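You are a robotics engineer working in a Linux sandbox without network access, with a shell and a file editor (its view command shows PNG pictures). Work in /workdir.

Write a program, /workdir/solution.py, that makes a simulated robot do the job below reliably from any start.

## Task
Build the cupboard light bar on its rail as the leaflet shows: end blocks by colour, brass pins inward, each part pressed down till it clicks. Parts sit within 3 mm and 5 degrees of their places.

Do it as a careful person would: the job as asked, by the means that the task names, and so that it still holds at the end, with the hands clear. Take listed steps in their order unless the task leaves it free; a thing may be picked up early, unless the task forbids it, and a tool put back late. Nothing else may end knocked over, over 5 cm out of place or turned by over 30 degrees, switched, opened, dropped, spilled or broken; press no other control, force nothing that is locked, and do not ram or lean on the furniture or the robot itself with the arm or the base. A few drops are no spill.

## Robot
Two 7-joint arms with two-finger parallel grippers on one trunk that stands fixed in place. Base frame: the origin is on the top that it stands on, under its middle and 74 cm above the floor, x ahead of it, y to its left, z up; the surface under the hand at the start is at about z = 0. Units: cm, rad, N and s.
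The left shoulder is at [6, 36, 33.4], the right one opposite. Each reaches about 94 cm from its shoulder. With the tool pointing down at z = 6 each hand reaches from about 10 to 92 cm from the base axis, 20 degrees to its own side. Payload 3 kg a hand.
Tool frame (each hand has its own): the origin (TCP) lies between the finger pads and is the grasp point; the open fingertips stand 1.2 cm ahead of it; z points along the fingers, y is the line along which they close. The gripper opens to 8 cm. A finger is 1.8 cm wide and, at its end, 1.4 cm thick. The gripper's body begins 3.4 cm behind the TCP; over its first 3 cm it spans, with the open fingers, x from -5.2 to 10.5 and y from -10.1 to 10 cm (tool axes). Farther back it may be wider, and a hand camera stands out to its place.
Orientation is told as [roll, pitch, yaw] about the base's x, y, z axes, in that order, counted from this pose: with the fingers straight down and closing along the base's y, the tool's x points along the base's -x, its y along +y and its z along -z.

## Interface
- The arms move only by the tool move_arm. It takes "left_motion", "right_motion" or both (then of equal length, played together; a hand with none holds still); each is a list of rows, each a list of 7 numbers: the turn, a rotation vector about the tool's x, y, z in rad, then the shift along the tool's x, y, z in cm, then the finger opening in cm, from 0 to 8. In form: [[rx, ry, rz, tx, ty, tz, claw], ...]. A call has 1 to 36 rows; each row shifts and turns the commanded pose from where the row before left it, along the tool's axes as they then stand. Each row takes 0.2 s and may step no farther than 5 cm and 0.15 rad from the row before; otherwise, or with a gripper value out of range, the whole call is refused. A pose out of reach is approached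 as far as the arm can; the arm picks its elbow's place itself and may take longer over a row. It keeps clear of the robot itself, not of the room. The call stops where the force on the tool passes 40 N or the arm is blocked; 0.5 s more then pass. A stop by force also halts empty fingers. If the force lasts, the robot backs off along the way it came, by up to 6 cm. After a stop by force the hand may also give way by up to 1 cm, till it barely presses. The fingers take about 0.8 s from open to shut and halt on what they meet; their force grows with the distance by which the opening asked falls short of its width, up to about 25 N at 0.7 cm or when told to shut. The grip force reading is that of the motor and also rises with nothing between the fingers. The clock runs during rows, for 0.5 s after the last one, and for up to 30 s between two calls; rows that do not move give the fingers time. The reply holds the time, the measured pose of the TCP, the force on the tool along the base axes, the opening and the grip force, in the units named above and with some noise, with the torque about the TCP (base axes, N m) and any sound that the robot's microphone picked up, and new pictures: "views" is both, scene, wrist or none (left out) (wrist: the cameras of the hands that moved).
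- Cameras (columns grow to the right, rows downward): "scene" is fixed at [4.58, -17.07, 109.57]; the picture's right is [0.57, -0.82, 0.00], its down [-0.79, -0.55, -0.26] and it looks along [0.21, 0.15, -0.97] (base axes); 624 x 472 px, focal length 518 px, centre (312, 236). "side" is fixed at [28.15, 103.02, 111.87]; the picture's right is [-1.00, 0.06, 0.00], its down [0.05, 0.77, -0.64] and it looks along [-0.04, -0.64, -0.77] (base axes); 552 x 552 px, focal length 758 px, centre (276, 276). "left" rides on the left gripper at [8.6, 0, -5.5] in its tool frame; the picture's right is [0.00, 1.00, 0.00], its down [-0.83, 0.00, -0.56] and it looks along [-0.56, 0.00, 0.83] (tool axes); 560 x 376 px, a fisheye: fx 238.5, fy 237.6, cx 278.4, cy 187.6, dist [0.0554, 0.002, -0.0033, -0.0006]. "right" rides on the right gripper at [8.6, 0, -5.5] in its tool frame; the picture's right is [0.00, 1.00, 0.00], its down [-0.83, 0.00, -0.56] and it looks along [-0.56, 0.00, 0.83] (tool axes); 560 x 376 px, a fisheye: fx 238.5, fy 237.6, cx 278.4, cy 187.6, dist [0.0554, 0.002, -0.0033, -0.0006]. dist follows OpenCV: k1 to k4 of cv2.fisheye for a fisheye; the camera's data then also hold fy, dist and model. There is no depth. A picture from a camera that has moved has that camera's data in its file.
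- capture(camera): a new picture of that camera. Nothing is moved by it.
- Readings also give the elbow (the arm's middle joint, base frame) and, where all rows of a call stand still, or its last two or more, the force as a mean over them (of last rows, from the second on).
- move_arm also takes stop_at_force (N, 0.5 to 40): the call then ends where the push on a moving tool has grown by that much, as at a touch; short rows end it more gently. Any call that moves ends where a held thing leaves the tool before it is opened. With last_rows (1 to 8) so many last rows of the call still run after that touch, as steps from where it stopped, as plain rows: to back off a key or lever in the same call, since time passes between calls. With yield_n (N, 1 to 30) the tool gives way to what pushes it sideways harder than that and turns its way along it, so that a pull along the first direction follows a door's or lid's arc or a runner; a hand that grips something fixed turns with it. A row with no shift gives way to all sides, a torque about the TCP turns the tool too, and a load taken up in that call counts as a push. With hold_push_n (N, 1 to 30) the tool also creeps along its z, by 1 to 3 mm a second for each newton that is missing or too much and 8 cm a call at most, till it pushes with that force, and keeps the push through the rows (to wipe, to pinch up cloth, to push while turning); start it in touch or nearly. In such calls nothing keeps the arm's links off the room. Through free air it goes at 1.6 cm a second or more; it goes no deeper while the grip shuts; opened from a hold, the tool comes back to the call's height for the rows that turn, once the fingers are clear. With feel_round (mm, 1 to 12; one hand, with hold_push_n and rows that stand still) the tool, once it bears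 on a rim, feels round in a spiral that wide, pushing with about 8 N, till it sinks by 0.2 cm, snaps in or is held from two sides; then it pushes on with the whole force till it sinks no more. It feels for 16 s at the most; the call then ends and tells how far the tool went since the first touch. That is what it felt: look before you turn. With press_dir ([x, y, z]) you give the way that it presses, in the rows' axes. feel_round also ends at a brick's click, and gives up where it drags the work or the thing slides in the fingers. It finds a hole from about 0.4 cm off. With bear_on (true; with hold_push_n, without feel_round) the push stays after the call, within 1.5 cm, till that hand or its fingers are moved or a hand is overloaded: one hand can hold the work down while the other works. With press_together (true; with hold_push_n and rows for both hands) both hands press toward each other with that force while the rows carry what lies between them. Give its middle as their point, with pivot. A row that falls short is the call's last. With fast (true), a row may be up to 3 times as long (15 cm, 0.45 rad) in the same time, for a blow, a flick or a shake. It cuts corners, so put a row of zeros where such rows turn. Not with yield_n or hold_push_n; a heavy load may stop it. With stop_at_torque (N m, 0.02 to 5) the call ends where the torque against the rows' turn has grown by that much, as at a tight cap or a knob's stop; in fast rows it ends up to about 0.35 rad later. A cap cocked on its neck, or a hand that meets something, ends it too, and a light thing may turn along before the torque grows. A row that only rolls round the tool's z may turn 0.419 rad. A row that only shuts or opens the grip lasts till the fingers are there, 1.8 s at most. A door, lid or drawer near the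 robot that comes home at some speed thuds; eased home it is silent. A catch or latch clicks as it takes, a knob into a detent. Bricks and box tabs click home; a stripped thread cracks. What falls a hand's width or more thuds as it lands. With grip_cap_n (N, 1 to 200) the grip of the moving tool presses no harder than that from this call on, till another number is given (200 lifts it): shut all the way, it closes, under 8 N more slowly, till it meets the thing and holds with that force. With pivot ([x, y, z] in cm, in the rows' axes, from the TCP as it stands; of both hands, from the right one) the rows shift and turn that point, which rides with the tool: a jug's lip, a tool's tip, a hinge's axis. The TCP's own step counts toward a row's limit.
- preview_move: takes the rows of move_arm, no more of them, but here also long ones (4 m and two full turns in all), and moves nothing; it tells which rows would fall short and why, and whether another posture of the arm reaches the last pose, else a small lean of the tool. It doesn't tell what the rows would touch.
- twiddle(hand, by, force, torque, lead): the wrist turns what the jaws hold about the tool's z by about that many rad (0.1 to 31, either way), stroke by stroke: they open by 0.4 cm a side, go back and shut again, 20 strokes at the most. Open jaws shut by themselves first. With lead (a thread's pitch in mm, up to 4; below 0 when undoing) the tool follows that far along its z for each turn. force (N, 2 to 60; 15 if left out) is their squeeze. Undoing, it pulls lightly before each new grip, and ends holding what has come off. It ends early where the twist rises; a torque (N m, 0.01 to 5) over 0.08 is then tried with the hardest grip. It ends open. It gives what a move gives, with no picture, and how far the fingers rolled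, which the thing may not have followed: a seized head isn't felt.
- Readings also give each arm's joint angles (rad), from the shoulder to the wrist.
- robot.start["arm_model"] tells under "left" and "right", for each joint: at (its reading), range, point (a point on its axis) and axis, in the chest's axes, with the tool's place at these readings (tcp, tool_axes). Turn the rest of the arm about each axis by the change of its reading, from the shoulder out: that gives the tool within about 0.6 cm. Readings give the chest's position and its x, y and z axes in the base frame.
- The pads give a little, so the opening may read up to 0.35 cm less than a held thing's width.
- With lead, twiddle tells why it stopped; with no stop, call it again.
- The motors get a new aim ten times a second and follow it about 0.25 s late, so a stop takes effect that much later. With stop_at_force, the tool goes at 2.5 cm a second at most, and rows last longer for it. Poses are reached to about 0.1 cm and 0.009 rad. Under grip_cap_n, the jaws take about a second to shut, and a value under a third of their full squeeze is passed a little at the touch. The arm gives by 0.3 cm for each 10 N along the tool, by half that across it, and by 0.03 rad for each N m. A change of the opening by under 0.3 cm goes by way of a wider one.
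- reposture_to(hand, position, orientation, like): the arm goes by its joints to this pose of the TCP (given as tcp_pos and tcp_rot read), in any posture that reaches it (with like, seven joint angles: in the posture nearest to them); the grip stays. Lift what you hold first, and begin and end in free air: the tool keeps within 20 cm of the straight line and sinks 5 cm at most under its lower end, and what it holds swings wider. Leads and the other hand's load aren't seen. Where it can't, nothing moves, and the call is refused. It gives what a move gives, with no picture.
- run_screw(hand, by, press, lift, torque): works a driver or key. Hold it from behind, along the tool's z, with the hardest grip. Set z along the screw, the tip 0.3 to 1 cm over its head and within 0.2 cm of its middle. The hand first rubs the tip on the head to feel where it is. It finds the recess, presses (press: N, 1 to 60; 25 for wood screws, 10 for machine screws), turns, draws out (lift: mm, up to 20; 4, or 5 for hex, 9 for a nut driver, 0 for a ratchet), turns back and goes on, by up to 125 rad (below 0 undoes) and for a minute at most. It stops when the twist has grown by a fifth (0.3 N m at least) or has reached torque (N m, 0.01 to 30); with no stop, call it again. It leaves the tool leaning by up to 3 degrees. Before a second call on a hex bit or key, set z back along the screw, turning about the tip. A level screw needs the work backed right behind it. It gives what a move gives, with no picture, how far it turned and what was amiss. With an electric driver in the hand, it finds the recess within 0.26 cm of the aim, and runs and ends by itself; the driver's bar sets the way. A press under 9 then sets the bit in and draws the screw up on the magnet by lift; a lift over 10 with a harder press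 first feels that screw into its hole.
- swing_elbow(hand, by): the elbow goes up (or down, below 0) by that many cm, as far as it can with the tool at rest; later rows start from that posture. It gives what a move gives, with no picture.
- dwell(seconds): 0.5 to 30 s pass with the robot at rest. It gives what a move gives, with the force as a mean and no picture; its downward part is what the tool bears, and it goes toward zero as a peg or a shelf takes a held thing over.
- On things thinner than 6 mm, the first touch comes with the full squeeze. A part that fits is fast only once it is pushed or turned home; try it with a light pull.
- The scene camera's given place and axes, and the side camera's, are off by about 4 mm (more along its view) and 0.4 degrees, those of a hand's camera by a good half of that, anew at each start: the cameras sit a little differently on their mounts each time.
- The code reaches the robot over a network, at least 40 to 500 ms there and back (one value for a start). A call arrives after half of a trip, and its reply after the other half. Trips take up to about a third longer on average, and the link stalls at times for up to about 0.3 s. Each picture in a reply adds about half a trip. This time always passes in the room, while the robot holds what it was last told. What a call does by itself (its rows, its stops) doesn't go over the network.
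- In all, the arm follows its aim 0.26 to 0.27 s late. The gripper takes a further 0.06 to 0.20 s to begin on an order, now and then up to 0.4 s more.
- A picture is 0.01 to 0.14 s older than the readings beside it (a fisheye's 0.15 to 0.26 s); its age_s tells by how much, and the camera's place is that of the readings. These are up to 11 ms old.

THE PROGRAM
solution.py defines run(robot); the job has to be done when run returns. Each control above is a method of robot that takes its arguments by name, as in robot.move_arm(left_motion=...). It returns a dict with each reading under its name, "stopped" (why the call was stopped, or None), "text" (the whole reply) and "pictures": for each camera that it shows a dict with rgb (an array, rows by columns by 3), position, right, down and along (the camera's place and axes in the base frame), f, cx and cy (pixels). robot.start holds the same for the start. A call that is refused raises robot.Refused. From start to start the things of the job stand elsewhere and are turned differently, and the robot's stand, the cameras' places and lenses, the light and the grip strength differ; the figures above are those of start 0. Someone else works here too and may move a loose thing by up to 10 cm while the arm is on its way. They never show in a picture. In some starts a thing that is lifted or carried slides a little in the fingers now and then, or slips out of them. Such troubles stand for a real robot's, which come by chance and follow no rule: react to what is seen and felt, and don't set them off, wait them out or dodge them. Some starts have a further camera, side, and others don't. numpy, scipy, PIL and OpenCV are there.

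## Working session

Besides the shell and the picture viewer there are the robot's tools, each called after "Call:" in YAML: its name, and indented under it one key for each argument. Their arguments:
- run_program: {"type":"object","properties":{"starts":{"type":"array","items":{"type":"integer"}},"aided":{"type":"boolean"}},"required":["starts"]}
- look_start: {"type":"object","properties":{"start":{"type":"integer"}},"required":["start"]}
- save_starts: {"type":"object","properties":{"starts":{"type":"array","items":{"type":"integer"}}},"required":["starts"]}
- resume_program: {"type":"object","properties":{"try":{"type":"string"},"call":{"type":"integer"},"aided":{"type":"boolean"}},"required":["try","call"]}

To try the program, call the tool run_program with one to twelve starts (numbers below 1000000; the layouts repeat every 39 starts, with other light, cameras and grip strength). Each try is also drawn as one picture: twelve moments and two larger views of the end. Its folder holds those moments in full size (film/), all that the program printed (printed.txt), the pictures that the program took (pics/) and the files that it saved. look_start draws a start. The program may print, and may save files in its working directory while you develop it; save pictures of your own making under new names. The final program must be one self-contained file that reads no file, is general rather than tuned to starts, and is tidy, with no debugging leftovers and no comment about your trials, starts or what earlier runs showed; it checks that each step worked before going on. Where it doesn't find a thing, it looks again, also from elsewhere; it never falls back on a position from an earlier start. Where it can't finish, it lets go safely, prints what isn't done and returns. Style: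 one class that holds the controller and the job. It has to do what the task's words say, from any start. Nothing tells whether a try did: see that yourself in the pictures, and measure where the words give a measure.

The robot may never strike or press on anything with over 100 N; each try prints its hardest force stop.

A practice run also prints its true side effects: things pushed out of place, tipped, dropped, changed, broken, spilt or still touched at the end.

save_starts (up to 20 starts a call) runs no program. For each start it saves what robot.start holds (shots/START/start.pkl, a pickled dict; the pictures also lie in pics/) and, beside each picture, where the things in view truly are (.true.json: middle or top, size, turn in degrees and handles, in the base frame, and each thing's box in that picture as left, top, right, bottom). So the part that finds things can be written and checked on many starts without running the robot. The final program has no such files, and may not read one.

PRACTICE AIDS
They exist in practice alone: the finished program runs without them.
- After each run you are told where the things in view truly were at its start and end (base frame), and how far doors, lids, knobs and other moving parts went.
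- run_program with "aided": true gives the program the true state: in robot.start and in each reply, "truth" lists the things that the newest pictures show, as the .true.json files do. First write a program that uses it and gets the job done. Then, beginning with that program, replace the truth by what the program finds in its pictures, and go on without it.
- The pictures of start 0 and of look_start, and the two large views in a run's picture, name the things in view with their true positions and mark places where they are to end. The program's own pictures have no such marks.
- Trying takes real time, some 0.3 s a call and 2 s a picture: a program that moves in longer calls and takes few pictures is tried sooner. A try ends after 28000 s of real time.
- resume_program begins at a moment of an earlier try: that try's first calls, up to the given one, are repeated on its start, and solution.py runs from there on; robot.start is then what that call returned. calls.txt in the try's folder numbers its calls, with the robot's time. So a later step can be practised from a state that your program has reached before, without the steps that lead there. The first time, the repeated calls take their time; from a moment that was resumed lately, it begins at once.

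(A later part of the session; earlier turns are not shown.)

```bash
cd /workdir/dev; cat sight.py
```

```text
from motion import *
#--
SIZE = {'lamp': (4.95, 1.4, 1.4), 'power block': (2.05, 1.4, 1.4), 'sensor block': (2.05, 1.4, 1.4),
        'link': (1.4, 0.9, 1.4), 'cover': (3.45, 1.8, 2.3), 'rail': (25.25, 2.2, 1.2)}
PLACES = {'lamp': [(u, 0.5, 0) for u in (-15, -5, 5, 15)], 'power block': [(-22.05, 0.5, 0)],
          'sensor block': [(22.05, 0.5, np.pi)], 'link': [(u, 1.9, 0) for u in (-20, -10, 0, 10, 20)],
          'cover': [(u, 0.5, 0) for u in (-15, -5, 5, 15)]}
TINT = {'bright': (.58, .58, .58), 'dark': (-.58, -.58, -.58), 'orange': (.7, 0, -.7), 'red': (.8, -.4, -.4),
        'blue': (-.7, 0, .7), 'any': (0, 0, 0)}
TABLE, ORANGE, RED, BLUE, DARK, WHITE = range(6)
# How much each of these colour classes, and being seen at all, speaks for a kind of part.
LOOKS = {'lamp': (0, 0, 0, 0, 1, 0.9, 0), 'power block': (0, 0, 1, 0, 0.3, 0, 0), 'sensor block': (0, 0, 0, 1, 0.3, 0, 0),
         'link': (0, 1, 0, 0, 0, 0, 0), 'cover': (-0.9, -0.9, -0.9, -0.9, -0.6, 0.1, 0.9)}
OUTLINE, CREASE, PRINT = range(3)
FLAT = (3, 3, 1e-3, 1e-4, 1e-4, 0.3)
FREE = (1, 1, 1, 0.3, 0.3, 0.3)
MOUNT = (0.3, 0.3, 0.4, 0.006, 0.006, 0.006)
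BEVEL = 0.03
SHRINK = 0.2
LEAFLET_SLOPE = 1.65
# A smaller patch of the table's colour, in pixels, may be print on a leaflet.
SMALLEST_PATCH = 700


def ramp(value, low, high):
    return np.clip((value - low) / (high - low), 0, 1)


def outline(kind):
    """Points along the four long edges of a thing's box."""
    length, width, height = SIZE[kind]
    return np.array(list(product(np.linspace(-length, length, int(length) + 2), (-width, width), (0, height))))


def middle(thing):
    return thing.pose[:3, 3] + thing.pose[:3, 2] * SIZE[thing.kind][2] / 2


def lies_flat(thing):
    return thing.pose[2, 2] > 0.995 and thing.pose[2, 3] < 0.3


def flattened(frame):
    return pose(*frame[:2, 3], yaw=heading(frame))


def box_edges(low, high, tint, mode, step=0.2):
    """Sample points on a box's edges; each row: point, tangent, the two faces' normals, tint, mode."""
    rows, unit, ends = [], np.eye(3), (low, high)
    for axis, a, b in product(range(2 if mode == PRINT else 3), (0, 1), (1,) if mode == PRINT else (0, 1)):
        i, j = np.delete(range(3), axis)
        count = max(1, int((high[axis] - low[axis] - 0.4) / step + 1.01))
        for along in (low[axis] + high[axis]) / 2 + (np.arange(count) - (count - 1) / 2) * step:
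            point = unit[axis] * along + unit[i] * ends[a][i] + unit[j] * ends[b][j]
            rows.append([*point, *unit[axis], *unit[j] * (2 * b - 1), *unit[i] * (2 * a - 1), *TINT[tint], mode])
    return np.array(rows)


def openings(spots, length=0.25, width=0.25):
    """The edges of dark openings in a part's underside."""
    rows = np.vstack([box_edges((x - length, -width, 0), (x + length, width, 0), 'dark', PRINT, 0.15) for x in spots])
    rows[:, [5, 8, 11]] *= -1
    return rows


def shape_of(kind):
    """The edges by which a thing is fitted to a picture, and the boxes that it fills."""
    length, width, height = np.subtract(SIZE[kind], BEVEL)
    body = ((-length, -width, BEVEL), (length, width, height))
    pin = lambda x: ((x - 0.25, -0.25, 1.4), (x + 0.25, 0.25, 2.15))
    if kind == 'lamp':
        edges = [box_edges(*body, 'dark', OUTLINE, 0.35), box_edges((-3.375, -0.92, 0), (3.375, 0.92, 1.42), 'bright', PRINT)]
        edges += [box_edges((x - 0.255, -0.255, 0), (x + 0.255, 0.255, 1.45), 'orange', PRINT) for x in np.arange(-2, 3) * 1.3]
        return np.vstack(edges + [openings((-3, 3))]), [body, pin(-4.25), pin(4.25)]
    if kind == 'link':
        return np.vstack([box_edges(*body, 'orange', OUTLINE, 0.12), openings((-0.75, 0.75))]), [body]
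    if kind == 'cover':
        roof = ((-length, -1.5, 2 + BEVEL), (length, 1.5, height))
        walls = [((-length, y, BEVEL), (length, y + 0.3 - 2 * BEVEL, 2)) for y in (-width, 1.5 + BEVEL)]
        edges = [box_edges(*box, 'any', CREASE) for box in (body, roof, *walls)] + [openings([0], length, 1.5)]
        return np.vstack([rows[rows[:, 3 + axis] == 1] for rows, axis in zip(edges, (0, 1, 2, 2, 0))]), [body]
    if kind != 'rail':
        edges = np.vstack([box_edges(*body, 'red' if kind == 'power block' else 'blue', CREASE), openings((-1, 1))])
        return edges, [body, pin(1.35), ((-1.75, -0.75, 1.4), (-0.25, 0.75, 2.25))]
    edges = box_edges((-24.7, -2.18, 0), (24.7, 2.18, 0.85), 'bright', OUTLINE, 0.5)
    edges, boxes = [edges[edges[:, 3] == 1]], [((-24.7, y - 0.14, 0), (24.7, y + 0.14, 0.85)) for y in (-2.04, 2.04)]
    for end, tint in ((-1, 'red'), (1, 'blue')):
        boxes.append(((end * 24.97 - 0.25, -width, BEVEL), (end * 24.97 + 0.25, width, height)))
        cap = box_edges(*boxes[-1], tint, OUTLINE)
        edges += [cap[abs(cap[:, 0]) > 24.8], box_edges((end * 22.39 - 2.19, -1.68, 0), (end * 22.39 + 2.19, 1.68, 0.51), tint, PRINT)]
    return np.vstack(edges), boxes


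def hidden(eye, points, solids):
    """Which points lie behind one of the boxes, as seen from the eye."""
    out = np.zeros(len(points), bool)
    for frame, boxes in solids:
        origin = (eye - frame[:3, 3]) @ frame[:3, :3]
        rays = (points - eye) @ frame[:3, :3] + 1e-9
        low, high = (np.swapaxes(boxes, 0, 1)[:, :, None] - origin) / rays
        enter, leave = np.minimum(low, high).max(-1), np.maximum(low, high).min(-1)
        out |= ((enter < leave) & (leave > 0) & ((1 - enter) * np.linalg.norm(rays, axis=1) > 0.15)).any(0)
    return out


def leverage(frame, points, gradient):
    """How the misses of points that ride with a frame change with its shifts and turns."""
    return np.hstack([gradient @ frame[:3, :3], np.cross(points - frame[:3, 3], gradient) @ frame[:3, :3]])


def thinned(views):
    """Views with no more than the map of the room needs."""
    return [SimpleNamespace(**{**vars(view), 'rgb': None, 'colours': None, 'free': None}) for view in views]


class Sight(Motion):
    def __init__(self, robot):
        super().__init__(robot)
        self.shapes = {kind: shape_of(kind) for kind in SIZE}
        self.mounts = {camera: np.eye(4) for camera in ('scene',) + HANDS}
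        self.table_hues = {camera: [] for camera in self.mounts}
        self.rail = None
        self.loose = []
        self.seated = []

    def look(self, camera):
        reply = self.robot.capture(camera=camera)
        self.listen(reply)
        return self.view_of(camera, reply['pictures'][camera])

    def view_of(self, camera, picture):
        frame = np.eye(4)
        frame[:3] = np.transpose([picture[key] for key in ('right', 'down', 'along', 'position')])
        lens = (lambda angle: angle * np.polyval([*picture['dist'][::-1], 1], angle * angle)) if picture.get('model') == 'fisheye' else np.tan
        view = SimpleNamespace(camera=camera, frame=frame, rgb=picture['rgb'], lens=lens,
                               focal=np.array([picture['f'], picture.get('fy', picture['f'])]), centre=np.array([picture['cx'], picture['cy']]))
        height, width = view.rgb.shape[:2]
        pixels = np.dstack(np.meshgrid(np.arange(1.5, width, 4), np.arange(1.5, height, 4)))
        flat = (pixels.reshape(-1, 2) - view.centre) / view.focal
        radius = np.linalg.norm(flat, axis=1)
        angle = np.interp(radius, lens(np.linspace(0, 1.5, 300)), np.linspace(0, 1.5, 300))
        rays = np.c_[flat * (np.sin(angle) / radius)[:, None], np.cos(angle)] @ frame[:3, :3].T
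        blocked = self.robot_in_view(camera, frame[:3, 3], rays) | (camera in HANDS) & (radius * view.focal[0] > width / 2 - 14)
        view.free = cv2.resize(1 - blocked.reshape(pixels.shape[:2]).astype(np.float32), (width, height))
        ground = frame[0, 3] - rays[:, 0] * frame[2, 3] / np.minimum(rays[:, 2], -1e-3)
        view.colours = self.colours(view, (~blocked & (rays[:, 2] < -0.6) & (ground > 0) & (ground < 52)).reshape(pixels.shape[:2]))
        patches = ndimage.label(np.pad(cv2.erode(view.colours[..., TABLE], np.ones((2, 2))) > 0.6 * 255, 1))[0]
        view.table = (patches > 0) & (np.bincount(patches.ravel()) > SMALLEST_PATCH)[patches]
        return view

    def robot_in_view(self, camera, eye, rays):
        balls = [(0, 0, z, 5) for z in range(2, 45, 4)]
        solids = []
        for hand in HANDS:
            centres, radii = self.arm_balls(hand, self.joints(hand)[None])
            balls += [(*centre, radius + 1.5) for centre, radius in zip(centres[0, ARM], radii[ARM])]
            balls += [(*self.arms[hand].points[0, :2], z, 9) for z in range(5, 42, 6)]
            half = self.reply[hand + '_opening'] / 2
            boxes = [((-3, -10.5, -11), (3, 10.5, -3.2))] + [((-4.5, -4.5, -30), (4.5, 4.5, -11)), ((-5, -2, -9), (11, 2, -4))] * (hand != camera)
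            for side in (-1, 1):
                for (x, y0, z0), (y1, z1) in (((1.0, -0.05, -1.2), (1.4, 1.3)), ((1.2, 0.3, -3.6), (2.8, -0.7))):
                    y0, y1 = sorted((side * (half + y0), side * (half + y1)))
                    boxes.append(((-x, y0, z0), (x, y1, z1)))
            solids.append((self.tool(hand), boxes))
        balls = np.array(balls)
        offsets = balls[:, :3] - eye
        tangents = np.sqrt(np.maximum((offsets ** 2).sum(1) - balls[:, 3] ** 2, 1))
        outside = np.linalg.norm(offsets, axis=1) > balls[:, 3]
        return (rays @ offsets.T > tangents)[:, outside].any(1) | hidden(eye, eye + 200 * rays, solids)

    def colours(self, view, bench):
        """Per pixel, how well (0 to 255) it matches each colour class, judged against the table's own colour."""
        rgb = cv2.GaussianBlur(view.rgb.astype(np.float32), (0, 0), 0.7) + 3
        coarse = cv2.resize(rgb, bench.shape[::-1], interpolation=cv2.INTER_AREA)
        blueness, light = np.log(coarse[..., 2] / coarse[..., 0]), np.log(coarse.mean(2))
        hues = self.table_hues[view.camera]
        if bench.sum() > 300 and view.frame[2, 3] > 25:
            hue = np.percentile(blueness[bench], 70, method='nearest')
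            for _ in range(5):
                hue = blueness[bench & (abs(blueness - hue) < 0.03)].mean()
            hues.append(hue)
        table = abs(blueness - np.median(hues or [0.04])) < 0.035
        table = table & bench if (table & bench).sum() > 50 else table | (table.sum() < 50)
        table &= abs(light - np.percentile(light[table], 50, method='nearest')) < 0.35
        level = np.median(light[table])
        weight = table.astype(np.float32)
        local = level + cv2.GaussianBlur((light - level) * weight, (0, 0), 9) / (cv2.GaussianBlur(weight, (0, 0), 9) + 0.02)
        tone = np.median(coarse[table] / coarse[table].mean(1, keepdims=True), 0)
        red, green, blue = np.moveaxis(rgb / tone / np.exp(cv2.resize(local, rgb.shape[1::-1]))[..., None], -1, 0)
        light, warmth = np.log((red + green + blue) / 3), np.log(red / blue)
        hue = (green - blue) / np.maximum(red - blue, 0.05)
        smooth = cv2.GaussianBlur(warmth, (0, 0), 1.0)
        vivid, dull = ramp(warmth, 0.35, 0.75), ramp(abs(warmth), 0.5, 0.3)
        classes = np.dstack([
            ramp(smooth, 0.06, 0.03) * ramp(smooth, -0.16, -0.1) * ramp(light, -0.6, -0.4) * ramp(light, 0.3, 0.2),
            vivid * ramp(hue, 0.2, 0.3) * ramp(hue, 0.54, 0.47), vivid * ramp(hue, 0.27, 0.17) * ramp(light, -1.4, -1.1),
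            ramp(warmth, -0.35, -0.6) * ramp(light, -1.3, -1.0), dull * ramp(light, -0.4, -0.7),
            dull * ramp(light, 0.08, 0.24) * ramp(smooth, 0.02, 0.05), np.ones_like(light)])
        return np.rint(255 * classes * view.free[..., None]).astype(np.uint8)

    def camera_frame(self, view):
        return view.frame @ self.mounts[view.camera]

    def project(self, view, points):
        frame = self.camera_frame(view)
        x, y, z = (frame[:3, :3].T @ (points - frame[:3, 3]).reshape(-1, 3).T)
        radius = np.sqrt(x * x + y * y) + 1e-9
        scale = view.lens(np.minimum(np.arctan2(radius, z), 1.5)) / radius
        return (view.centre + view.focal * np.c_[x * scale, y * scale]).reshape(points.shape[:-1] + (2,))

    @staticmethod
    def sample(image, pixels):
        pixels = pixels.astype(np.float32)
        return cv2.remap(image, pixels[..., 0], pixels[..., 1], cv2.INTER_LINEAR).astype(np.float32)

    def top_view(self, views, grid, height):
        """The colour classes on a level plane, averaged over the views; the last channel tells what was seen at all."""
        points = np.dstack([grid, np.full(grid.shape[:2], height)])
        total = 0
        for view in views:
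            rays = view.frame[:3, 3] - points
            weight = (rays[..., 2] / np.linalg.norm(rays, axis=2)) ** 4 + 1e-3
            total = total + self.sample(view.colours, self.project(view, points)) * weight[..., None].astype(np.float32)
        return total / (total[..., -1:] + 1e-4)

    @staticmethod
    def match(layers, limit, step):
        """Peaks of a template made of nested rectangles; each layer: map, weight, outer and inner half sizes."""
        reach = int(max(np.hypot(*layer[2]) for layer in layers) / step) + 1
        x, y = np.meshgrid(*[np.arange(-reach, reach + 1) * step] * 2, indexing='ij')
        turns, scores = np.radians(np.arange(0, 180, 10)), []
        for turn in turns:
            u, v = abs(x * np.cos(turn) + y * np.sin(turn)), abs(y * np.cos(turn) - x * np.sin(turn))
            score = 0
            for image, weight, *sizes in layers:
                outer, inner = (ramp(np.minimum(a - u, b - v), -step / 2, step / 2) * (a > 0) for a, b in sizes)
                score = score + weight * cv2.matchTemplate(np.pad(image, reach), np.float32((outer - inner) / (outer - inner).sum()), cv2.TM_CCORR)
            scores.append(score)
        best = np.max(scores, 0)
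        peaks = np.argwhere((best > limit) & (best == ndimage.maximum_filter(best, int(2.5 / step))))
        return sorted(((best[i, j], i, j, turns[np.argmax([s[i, j] for s in scores])]) for i, j in peaks), reverse=True)[:8]

    def candidates(self, views, low, high):
        """Likely poses of things that lie flat in this rectangle of the table, best first."""
        step = 0.25
        grid = np.dstack(np.meshgrid(np.arange(low[0], high[0], step), np.arange(low[1], high[1], step), indexing='ij'))
        foot, top, roof = (self.top_view(views, grid, height) for height in (0.2, 1.35, 2.3))
        found = []
        for kind in PLACES:
            half, none = np.array(SIZE[kind][:2]), (0, 0)
            if kind == 'lamp':
                shade = top[..., DARK] - top[..., WHITE]
                layers = [(shade, 0.7, half, (3.5, 1.0)), (shade, -0.4, (3.3, 0.8), none), (np.minimum(foot, top)[..., DARK], -0.5, half + 0.7, half)]
            else:
                colour = {'link': ORANGE, 'power block': RED, 'sensor block': BLUE, 'cover': WHITE}[kind]
                image = roof[..., WHITE] if kind == 'cover' else np.minimum(foot, top)[..., colour].copy()
                layers = [(image, 1.3 if 'block' in kind else 1, half, none), (image, -1, half + 0.7, half)]
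            layers.append((np.maximum(foot, roof)[..., TABLE], 0.4, half + 1.6, half + 0.6))
< truncated lines 259-298 >
...pot, in any attitude, in which all views show a part's box filled with its colour; best first."""
        step, half = 0.3, np.multiply(SIZE[kind], (1, 1, 0.5))
        across = np.arange(-reach - half[0], reach + half[0], step)
        grid = np.dstack(np.meshgrid(spot[0] + across, spot[1] + across, indexing='ij'))
        cells = np.stack([np.dstack([grid, np.full(grid.shape[:2], z)]) for z in np.arange(step / 2, 8, step)], 2)
        views = [self.tinted(kind, view) for view in views]
        volume = np.dstack([self.top_view(views, grid, z)[..., 0] for z in cells[0, 0, :, 2]]) ** 2
        for thing in self.things():
            volume[self.box_gap(thing, cells) < 0] = 0
        lattice = np.array(list(product(np.linspace(-1, 1, int(half[0]) + 2), (-1, 0, 1), (-1, 0, 1))))
        lattice = lattice[abs(lattice).max(1) == 1]
        chance = volume.ravel() ** 3 * (abs(cells[..., :2] - spot[:2]).max(-1) < reach).ravel() + 1e-9
        centres = self.random.choice(cells.reshape(-1, 3), 3000, p=chance / chance.sum())
        boxes = pose(*centres.T, *self.random.uniform(-1, 1, (3, 3000)) * ((np.pi,), (1.6 if half[0] < 4 else 0.5,), (np.pi,)))
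        for spread in np.geomspace(1, 0.1, 12):
            inside, around = (ndimage.map_coordinates(volume, np.moveaxis(apply(boxes, lattice * (half + margin)) - cells[0, 0, 0], -1, 0) / step, order=1).mean(1)
                              for margin in (-0.2, 0.5))
            order = np.argsort(0.5 * around - inside)
            kept = order[:1]
            while len(kept) < 12:
                alike = abs(abs(np.linalg.inv(boxes[kept[-1]]) @ boxes[order])[:, :3] - np.eye(4)[:3]) @ (1, 1, 1, 0.4)
                order = order[alike.max(1) > 0.6]
                kept = np.r_[kept, order[:1] if len(order) else kept[:1]]
            best = boxes[kept]
            jitter = self.random.normal(size=(6, 100, 1)) * spread * np.array([0.6, 0.6, 0.6, 0.5, 0.8 / half[0], 0.8 / half[0]])[:, None, None]
            boxes = np.concatenate([best, (best @ pose(*jitter)).reshape(-1, 4, 4)])
        return best

    def find_tumbled(self, kind, views, spot):
        """The pose of the part of this kind that lies near the spot in whatever attitude; None if there is none."""
        centre, parts, mounts = pose(z=SIZE[kind][2] / 2), [], self.mounts
        rolls = pose(roll=np.arange(4) * np.pi / 2)
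        boxes = (self.colour_boxes(kind, views, spot, 4)[:, None] @ rolls).reshape(-1, 4, 4)
        for _ in range(3):
            for box in boxes:
                parts.append(SimpleNamespace(kind=kind, pose=box @ np.linalg.inv(centre)))
                self.fit(parts[-1:], views, (0.6, 0.4, 0.2, 0.15), [FREE])
            best = max(parts, key=lambda part: part.evidence)
            self.mounts, parts = dict(mounts), [best]
            self.fit(parts, views, (0.2, 0.15), [FREE], HANDS, 0.15)
            jitter = pose(*self.random.normal(size=(6, 4, 1)) * np.array([0.5, 0.3, 0.4, 0.4, 0.08, 0.08])[:, None, None] * [[0], [1], [1], [1]])
            boxes = (best.pose @ centre @ jitter @ rolls).reshape(-1, 4, 4)
        level = SimpleNamespace(kind=kind, pose=flattened(best.pose))
        if best.pose[2, 2] > 0.95 and best.pose[2, 3] < 0.4:
            self.fit([level], views, (0.3, 0.2, 0.15), [FLAT], HANDS, 0.15)
            best = level if level.support > best.support - 0.06 else best
        self.find_pin(best, views)
        self.mounts = mounts
        debug(self, 'tumbled', views, best, spot)
        return (flattened(best.pose) if lies_flat(best) else best.pose) if best.support > 0.55 else None

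    def things(self, but=None):
        """All that is known to lie on the table or to sit on the rail."""
        for part in self.seated:
            part.pose = self.rail.pose @ part.place
        return [thing for thing in self.loose + [self.rail] + self.seated if thing is not but]

    def model(self, thing):
        """Edges and boxes of a thing; the rail's include the parts that sit on it."""
        edges, boxes = self.shapes[thing.kind]
        for part in self.seated if thing.kind == 'rail' else ():
            more, solids = self.shapes[part.kind]
            more = more.copy()
            more[:, :3] = apply(part.place, more[:, :3])
            more[:, 3:12] = (more[:, 3:12].reshape(-1, 3) @ part.place[:3, :3].T).reshape(-1, 9)
            edges, boxes = np.vstack([edges, more]), boxes + list(np.sort(apply(part.place, np.array(solids)), 1))
        return edges, boxes

    def edges(self, view, frame, edges, solids, reach):
        """Finds a model's edges in a picture: points, the pixel miss across each, its gradient in space, a weight,
        and whether it is on the outline."""
        camera = self.camera_frame(view)
        points = apply(frame, edges[:, :3])
        toward = (camera[:3, 3] - points) @ frame[:3, :3]
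        distance = np.linalg.norm(toward, axis=1)
        first, second = (edges[:, 6:9] * toward).sum(1) > 0, (edges[:, 9:12] * toward).sum(1) > 0
        outline = np.where(edges[:, 15] == PRINT, first, first != second)
        pixels = self.project(view, points)
        keep = (outline | first & (edges[:, 15] == CREASE)) & (self.sample(view.free, pixels[None])[0] > 0.99)
        keep &= (pixels > 4).all(1) & (pixels < np.subtract(view.free.shape[::-1], 5)).all(1) & (distance < view.focal[0] / 3)
        keep[keep] = ~hidden(camera[:3, 3], points[keep], solids)
        if keep.sum() < 4:
            return None
        edges, points, pixels, distance, first, outline = (a[keep] for a in (edges, points, pixels, distance, first, outline))
        slope = np.stack([self.project(view, points + 0.01 * axis) - pixels for axis in np.eye(3)], -1) / 0.01
        along = np.einsum('nij,nj->ni', slope, edges[:, 3:6] @ frame[:3, :3].T)
        along /= np.linalg.norm(along, axis=1, keepdims=True) + 1e-9
        across = along[:, ::-1] * (1, -1)
        inward = -np.where(first[:, None], edges[:, 9:12], edges[:, 6:9]) @ frame[:3, :3].T
        across *= np.sign(np.einsum('ni,nij,nj->n', across, slope, inward) + 1e-12)[:, None]
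        span = np.clip(reach * view.focal[0] / distance, 1.6, 16)[:, None]
        offsets = np.arange(-np.ceil(span.max()) - 2, np.ceil(span.max()) + 2.1, 0.5)
        line = pixels[:, None] + offsets[:, None] * across[:, None]
        profile = np.mean([self.sample(view.rgb, line + shift * along[:, None]) for shift in (-1, 0, 1)], 0)
        change = ndimage.gaussian_filter1d(profile, 1.3, axis=1, order=1, mode='nearest') * 2
        tint = edges[:, None, 12:15] * outline[:, None, None]
        strength = np.where(tint.any(2), (change * tint).sum(2), np.linalg.norm(change, axis=2))
        peak = (strength == ndimage.maximum_filter1d(strength, 3)) & (abs(offsets) <= span) & (strength > 2)
        score = peak * strength * np.exp(-(offsets / span) ** 2)
        index = np.clip(score.argmax(1), 1, len(offsets) - 2)
        before, middle, after = (strength[np.arange(len(index)), index + k] for k in (-1, 0, 1))
        miss = offsets[index] + np.clip(0.25 * (before - after) / np.minimum(before - 2 * middle + after, -1e-6), -0.5, 0.5)
        weight = peak.any(1) * ramp(middle, 0, 12) * np.where(outline, 1, 0.6)
        return points, miss, np.einsum('ni,nij->nj', across, slope), weight, outline & (edges[:, 15] != PRINT)

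    def fit(self, things, views, reaches=(0.6, 0.3, 0.15, 0.1), freedom=None, calibrate=(), doubt=1.0):
        """Moves things (and the named cameras' mounts) till their edges match the pictures, and sets their support.
        Each has a seventh unknown: by how many pixels blur and rounded edges make it look smaller."""
        models = [self.model(thing) for thing in things]
        origins = [thing.pose for thing in things] + [self.mounts[camera] for camera in calibrate]
        prior = np.array(list(freedom or [FLAT] * len(things)) + [doubt * np.array(MOUNT)] * len(calibrate))
        prior = np.diag((0.5 / np.c_[prior, np.full(len(prior), SHRINK)].ravel()) ** 2)
        state = np.zeros((len(origins), 7))
        for reach in reaches:
            solids = [(thing.pose, boxes) for thing, (_, boxes) in zip(things, models)]
            blocks = []
            for view, (index, thing) in product(views, enumerate(things)):
                found = self.edges(view, thing.pose, models[index][0], solids if len(things) < 4 else solids[index:index + 1], reach)
                if found:
                    points, miss, gradient, weight, outline = found
                    rows, columns = np.c_[leverage(thing.pose, points, gradient), outline], 7 * index + np.arange(7)
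                    if view.camera in calibrate:
                        rows = np.c_[rows, -leverage(self.camera_frame(view), points, gradient)]
                        columns = np.r_[columns, 7 * (len(things) + calibrate.index(view.camera)) + np.arange(6)]
                    blocks.append((index, columns, rows, miss, weight))
            change = np.zeros(state.size)
            for scale in (3, 1.5, 1, 0.7, 0.5)[0 if reach > 0.2 else 1:]:
                normal, pull = prior.copy(), -prior @ state.ravel()
                for _, columns, rows, miss, weight in blocks:
                    weighted = rows.T * weight ** 2 / (1 + ((miss - rows @ change[columns]) / scale) ** 2)
                    normal[np.ix_(columns, columns)] += weighted @ rows
                    pull[columns] += weighted @ miss
                change = np.linalg.solve(normal, pull)
            state[:, :6] += change.reshape(state.shape)[:, :6]
            moved = [origin @ pose(*shift[:6]) for origin, shift in zip(origins, state)]
            self.mounts.update(zip(calibrate, moved[len(things):]))
            for thing, frame in zip(things, moved):
                thing.pose = frame
        counts = np.zeros((len(things), 2))
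        for index, columns, rows, miss, weight in blocks:
            counts[index] += ((abs(miss - rows @ change[columns]) < 0.8) & (weight > 0.15)).sum(), len(miss)
        for thing, (hits, tries) in zip(things, counts):
            thing.support, thing.evidence = hits / max(tries, 20), hits - tries / 2

    def find_rail(self, views):
        """The rail, known by its red and its blue end; None if these views don't show it."""
        step = 0.4
        grid = np.dstack(np.meshgrid(np.arange(0, 70, step), np.arange(-90, 120, step), indexing='ij'))
        top = self.top_view(views, grid, 0.6)
        ends = []
        for colour in (RED, BLUE):
            image = cv2.GaussianBlur(top[..., colour], (0, 0), 1.2 / step)
            peaks = (image > 0.2) & (image == ndimage.maximum_filter(image, 9))
            ends.append(grid[peaks][np.argsort(-image[peaks])[:6]])
        rails = []
        for red, blue, along in product(*ends, (0, 0.9, -0.9) if self.seated else (0,)):
            if 43.3 < np.linalg.norm(blue - red) < (49.5 if self.seated else 47.3):
                rails.append(SimpleNamespace(kind='rail', pose=pose(*(red + blue) / 2, yaw=np.arctan2(*(blue - red)[::-1])) @ pose(along)))
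                self.fit(rails[-1:], views, (1.0, 0.6, 0.3))
        return max((rail for rail in rails if rail.support > 0.3), key=lambda rail: rail.support, default=None)

    def table_seen(self, views, points):
        """For each point, whether some view sees the bare table through it."""
        seen = np.zeros(len(points), bool)
        for view in views:
            open_ = np.flatnonzero(~seen & (points[:, 2] < view.frame[2, 3] - 3))
            pixels = np.rint(self.project(view, points[open_])).astype(int)
            seen[open_] = view.table[tuple(np.clip(pixels[:, ::-1] + 1, 0, np.subtract(view.table.shape, 1)).T)]
        return seen

    def find_wall(self, views):
        """The wall stands where the table that is seen ends."""
        grid = np.stack(np.meshgrid(np.arange(0, 100, 0.5), np.arange(-60, 100, 1.), [0.], indexing='ij'), -1)
        counts = self.table_seen(views, grid.reshape(-1, 3)).reshape(grid.shape[:2]).sum(1)
        self.wall = 0.5 * np.argmax(np.r_[np.ones(90), counts[90:] >= 6, 0] == 0)

    def map_room(self, views, parts):
        """Carves away all space through which the table was seen; what is left, but for rail and parts, may be occupied."""
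        self.corner = np.array([0, self.rail.pose[1, 3] - 70, CELL])
        shape = (int(self.wall / CELL) + 4, int(140 / CELL), int(CLUTTER_HEIGHT / CELL))
        ground = self.corner + CELL * np.dstack([*np.indices(shape[:2]), np.zeros(shape[:2])])
        allowed = (self.body_gap(ground) > 3) & (ground[..., 0] > 3)
        for thing, level in product([self.rail] + parts, (0, 3, 6)):
            allowed &= self.box_gap(thing, ground + (0, 0, CELL * level)) > 1.3
        solid = np.zeros(shape, bool)
        for level in range(shape[2]):
            solid[allowed, level] = ~self.table_seen(views, ground[allowed] + (0, 0, CELL * level))
            solid[..., level] = ndimage.binary_opening(solid[..., level], np.ones((2, 2)))
            allowed = solid[..., level].copy()
            if level % 3:
                allowed[1:] |= solid[:-1, :, level]
        self.add_leaflet(solid, ground[:, 0, 0], ground[0, :, 1])
        nearest = ndimage.distance_transform_edt(~solid, return_distances=False, return_indices=True)
        self.field = np.sqrt(sum(np.float32(a - b) ** 2 for a, b in zip(nearest, np.indices(shape, np.int32, sparse=True)))) * CELL - CELL / 2

    def add_leaflet(self, solid, x, y):
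        """No view carves the space above the leaning leaflet, so it is put in as a slope from its long straight foot."""
        ground, z = solid[..., 0], CELL * np.arange(1, solid.shape[2] + 1)
        deep = ndimage.uniform_filter1d(ground.astype(float), int(7 / CELL), axis=0, origin=-int(3.5 / CELL))
        deep = ground & (deep > 0.75) & (x > self.rail.pose[0, 3] + 5)[:, None]
        front = x[deep.argmax(0)]
        rows = deep.any(0) & (front < self.wall - 10) & (abs(y - self.rail.pose[1, 3]) < 36)
        lines = np.array(list(product(np.arange(-0.3, 0.3, 0.01), np.arange(20, 70, 0.5))))
        hits = rows & (abs(lines[:, :1] * (y - y.mean()) + lines[:, 1:] - front) < 0.6)
        rows = hits[hits.sum(1).argmax()]
        if rows.sum() * CELL > 25:
            depth = (x[:, None] - np.polyval(np.polyfit(y[rows], front[rows], 1), y))[..., None]
            aside = abs(y - np.median(y[rows]))[:, None]
            under = z < LEAFLET_SLOPE * (depth + 0.6)
            solid &= under | (aside > 25) | (depth < -1)
            solid |= under & (aside < 20) & (z < CLUTTER_HEIGHT - 1)

    def box_gap(self, thing, points):
        length, width, height = SIZE[thing.kind]
        height = height if thing.kind in ('rail', 'link') else 2.3
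        local = (points - thing.pose[:3, 3]) @ thing.pose[:3, :3] - (0, 0, height / 2)
        outside = abs(local) - (length, width, height / 2)
        return np.linalg.norm(np.maximum(outside, 0), axis=-1) + np.minimum(outside.max(-1), 0)
```

```bash
cd /workdir/dev; sed -n 255,302p sight.py
```

```text
                colour = {'link': ORANGE, 'power block': RED, 'sensor block': BLUE, 'cover': WHITE}[kind]
                image = roof[..., WHITE] if kind == 'cover' else np.minimum(foot, top)[..., colour].copy()
                layers = [(image, 1.3 if 'block' in kind else 1, half, none), (image, -1, half + 0.7, half)]
            layers.append((np.maximum(foot, roof)[..., TABLE], 0.4, half + 1.6, half + 0.6))
            found += [SimpleNamespace(kind=kind, pose=pose(*grid[i, j], yaw=turn), score=score) for score, i, j, turn in self.match(layers, 0.72, step)]
        return found

    def find_pin(self, block, views):
        """Turns a block's frame so that its x points at the brass pin, away from the black knob."""
        if 'block' not in block.kind:
            return
        spots = apply(block.pose, np.array([[(end + dx, dy, 1.8) for dx, dy in product((-0.3, 0, 0.3), repeat=2)] for end in (1, -1)]))
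        vote = 0
        for view in views:
            pixels = self.project(view, spots)
            ahead, behind = self.sample(view.rgb, pixels).max(2).mean(1)
            vote += self.sample(view.free, pixels).min() * (ahead - behind) / np.sum((view.frame[:3, 3] - block.pose[:3, 3]) ** 2) ** 2
        block.pose = block.pose @ pose(yaw=np.pi * (vote < 0))

    def find_parts(self, views, low, high, doubt):
        """The parts that lie flat on the table within this rectangle, the surest first."""
        parts = [part for part in self.candidates(views, low, high) if self.box_gap(self.rail, part.pose[:3, 3]) > 0.1]
        if parts:
            self.fit(parts + [self.rail], views, (0.6, 0.4, 0.25, 0.15, 0.1), calibrate=('scene',) + HANDS, doubt=doubt)
        found = []
        for part in sorted(parts, key=lambda part: -part.support - part.score):
            if part.support > 0.5 and all(self.box_gap(other, part.pose[:3, 3]) > 0.1 for other in found):
                found.append(part)
                self.find_pin(part, views)
        return found

    def tinted(self, kind, view):
        """The view with a single colour class, that of a kind of part; it counts less where a known thing may be its cause."""
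        image = cv2.morphologyEx(np.clip(view.colours @ np.float32(LOOKS[kind]) / 255, 0, 1), cv2.MORPH_CLOSE, np.ones((7, 7)))
        known = np.zeros_like(image)
        for thing in self.things():
            if thing.kind in (kind, 'rail') or {kind, thing.kind} == {'lamp', 'cover'}:
                rings = self.project(view, apply(thing.pose, outline(thing.kind))).reshape(-1, 4, 2)
                for piece in np.hstack([rings[1:], rings[:-1]]):
                    cv2.fillConvexPoly(known, cv2.convexHull(piece.astype(np.int32)), 1)
        return SimpleNamespace(**{**vars(view), 'colours': np.dstack([image * (1 - 0.35 * known), view.free])})

    def colour_boxes(self, kind, views, spot, reach):
        """Poses near a spot, in any attitude, in which all views show a part's box filled with its colour; best first."""
        step, half = 0.3, np.multiply(SIZE[kind], (1, 1, 0.5))
        across = np.arange(-reach - half[0], reach + half[0], step)
        grid = np.dstack(np.meshgrid(spot[0] + across, spot[1] + across, indexing='ij'))
        cells = np.stack([np.dstack([grid, np.full(grid.shape[:2], z)]) for z in np.arange(step / 2, 8, step)], 2)
```

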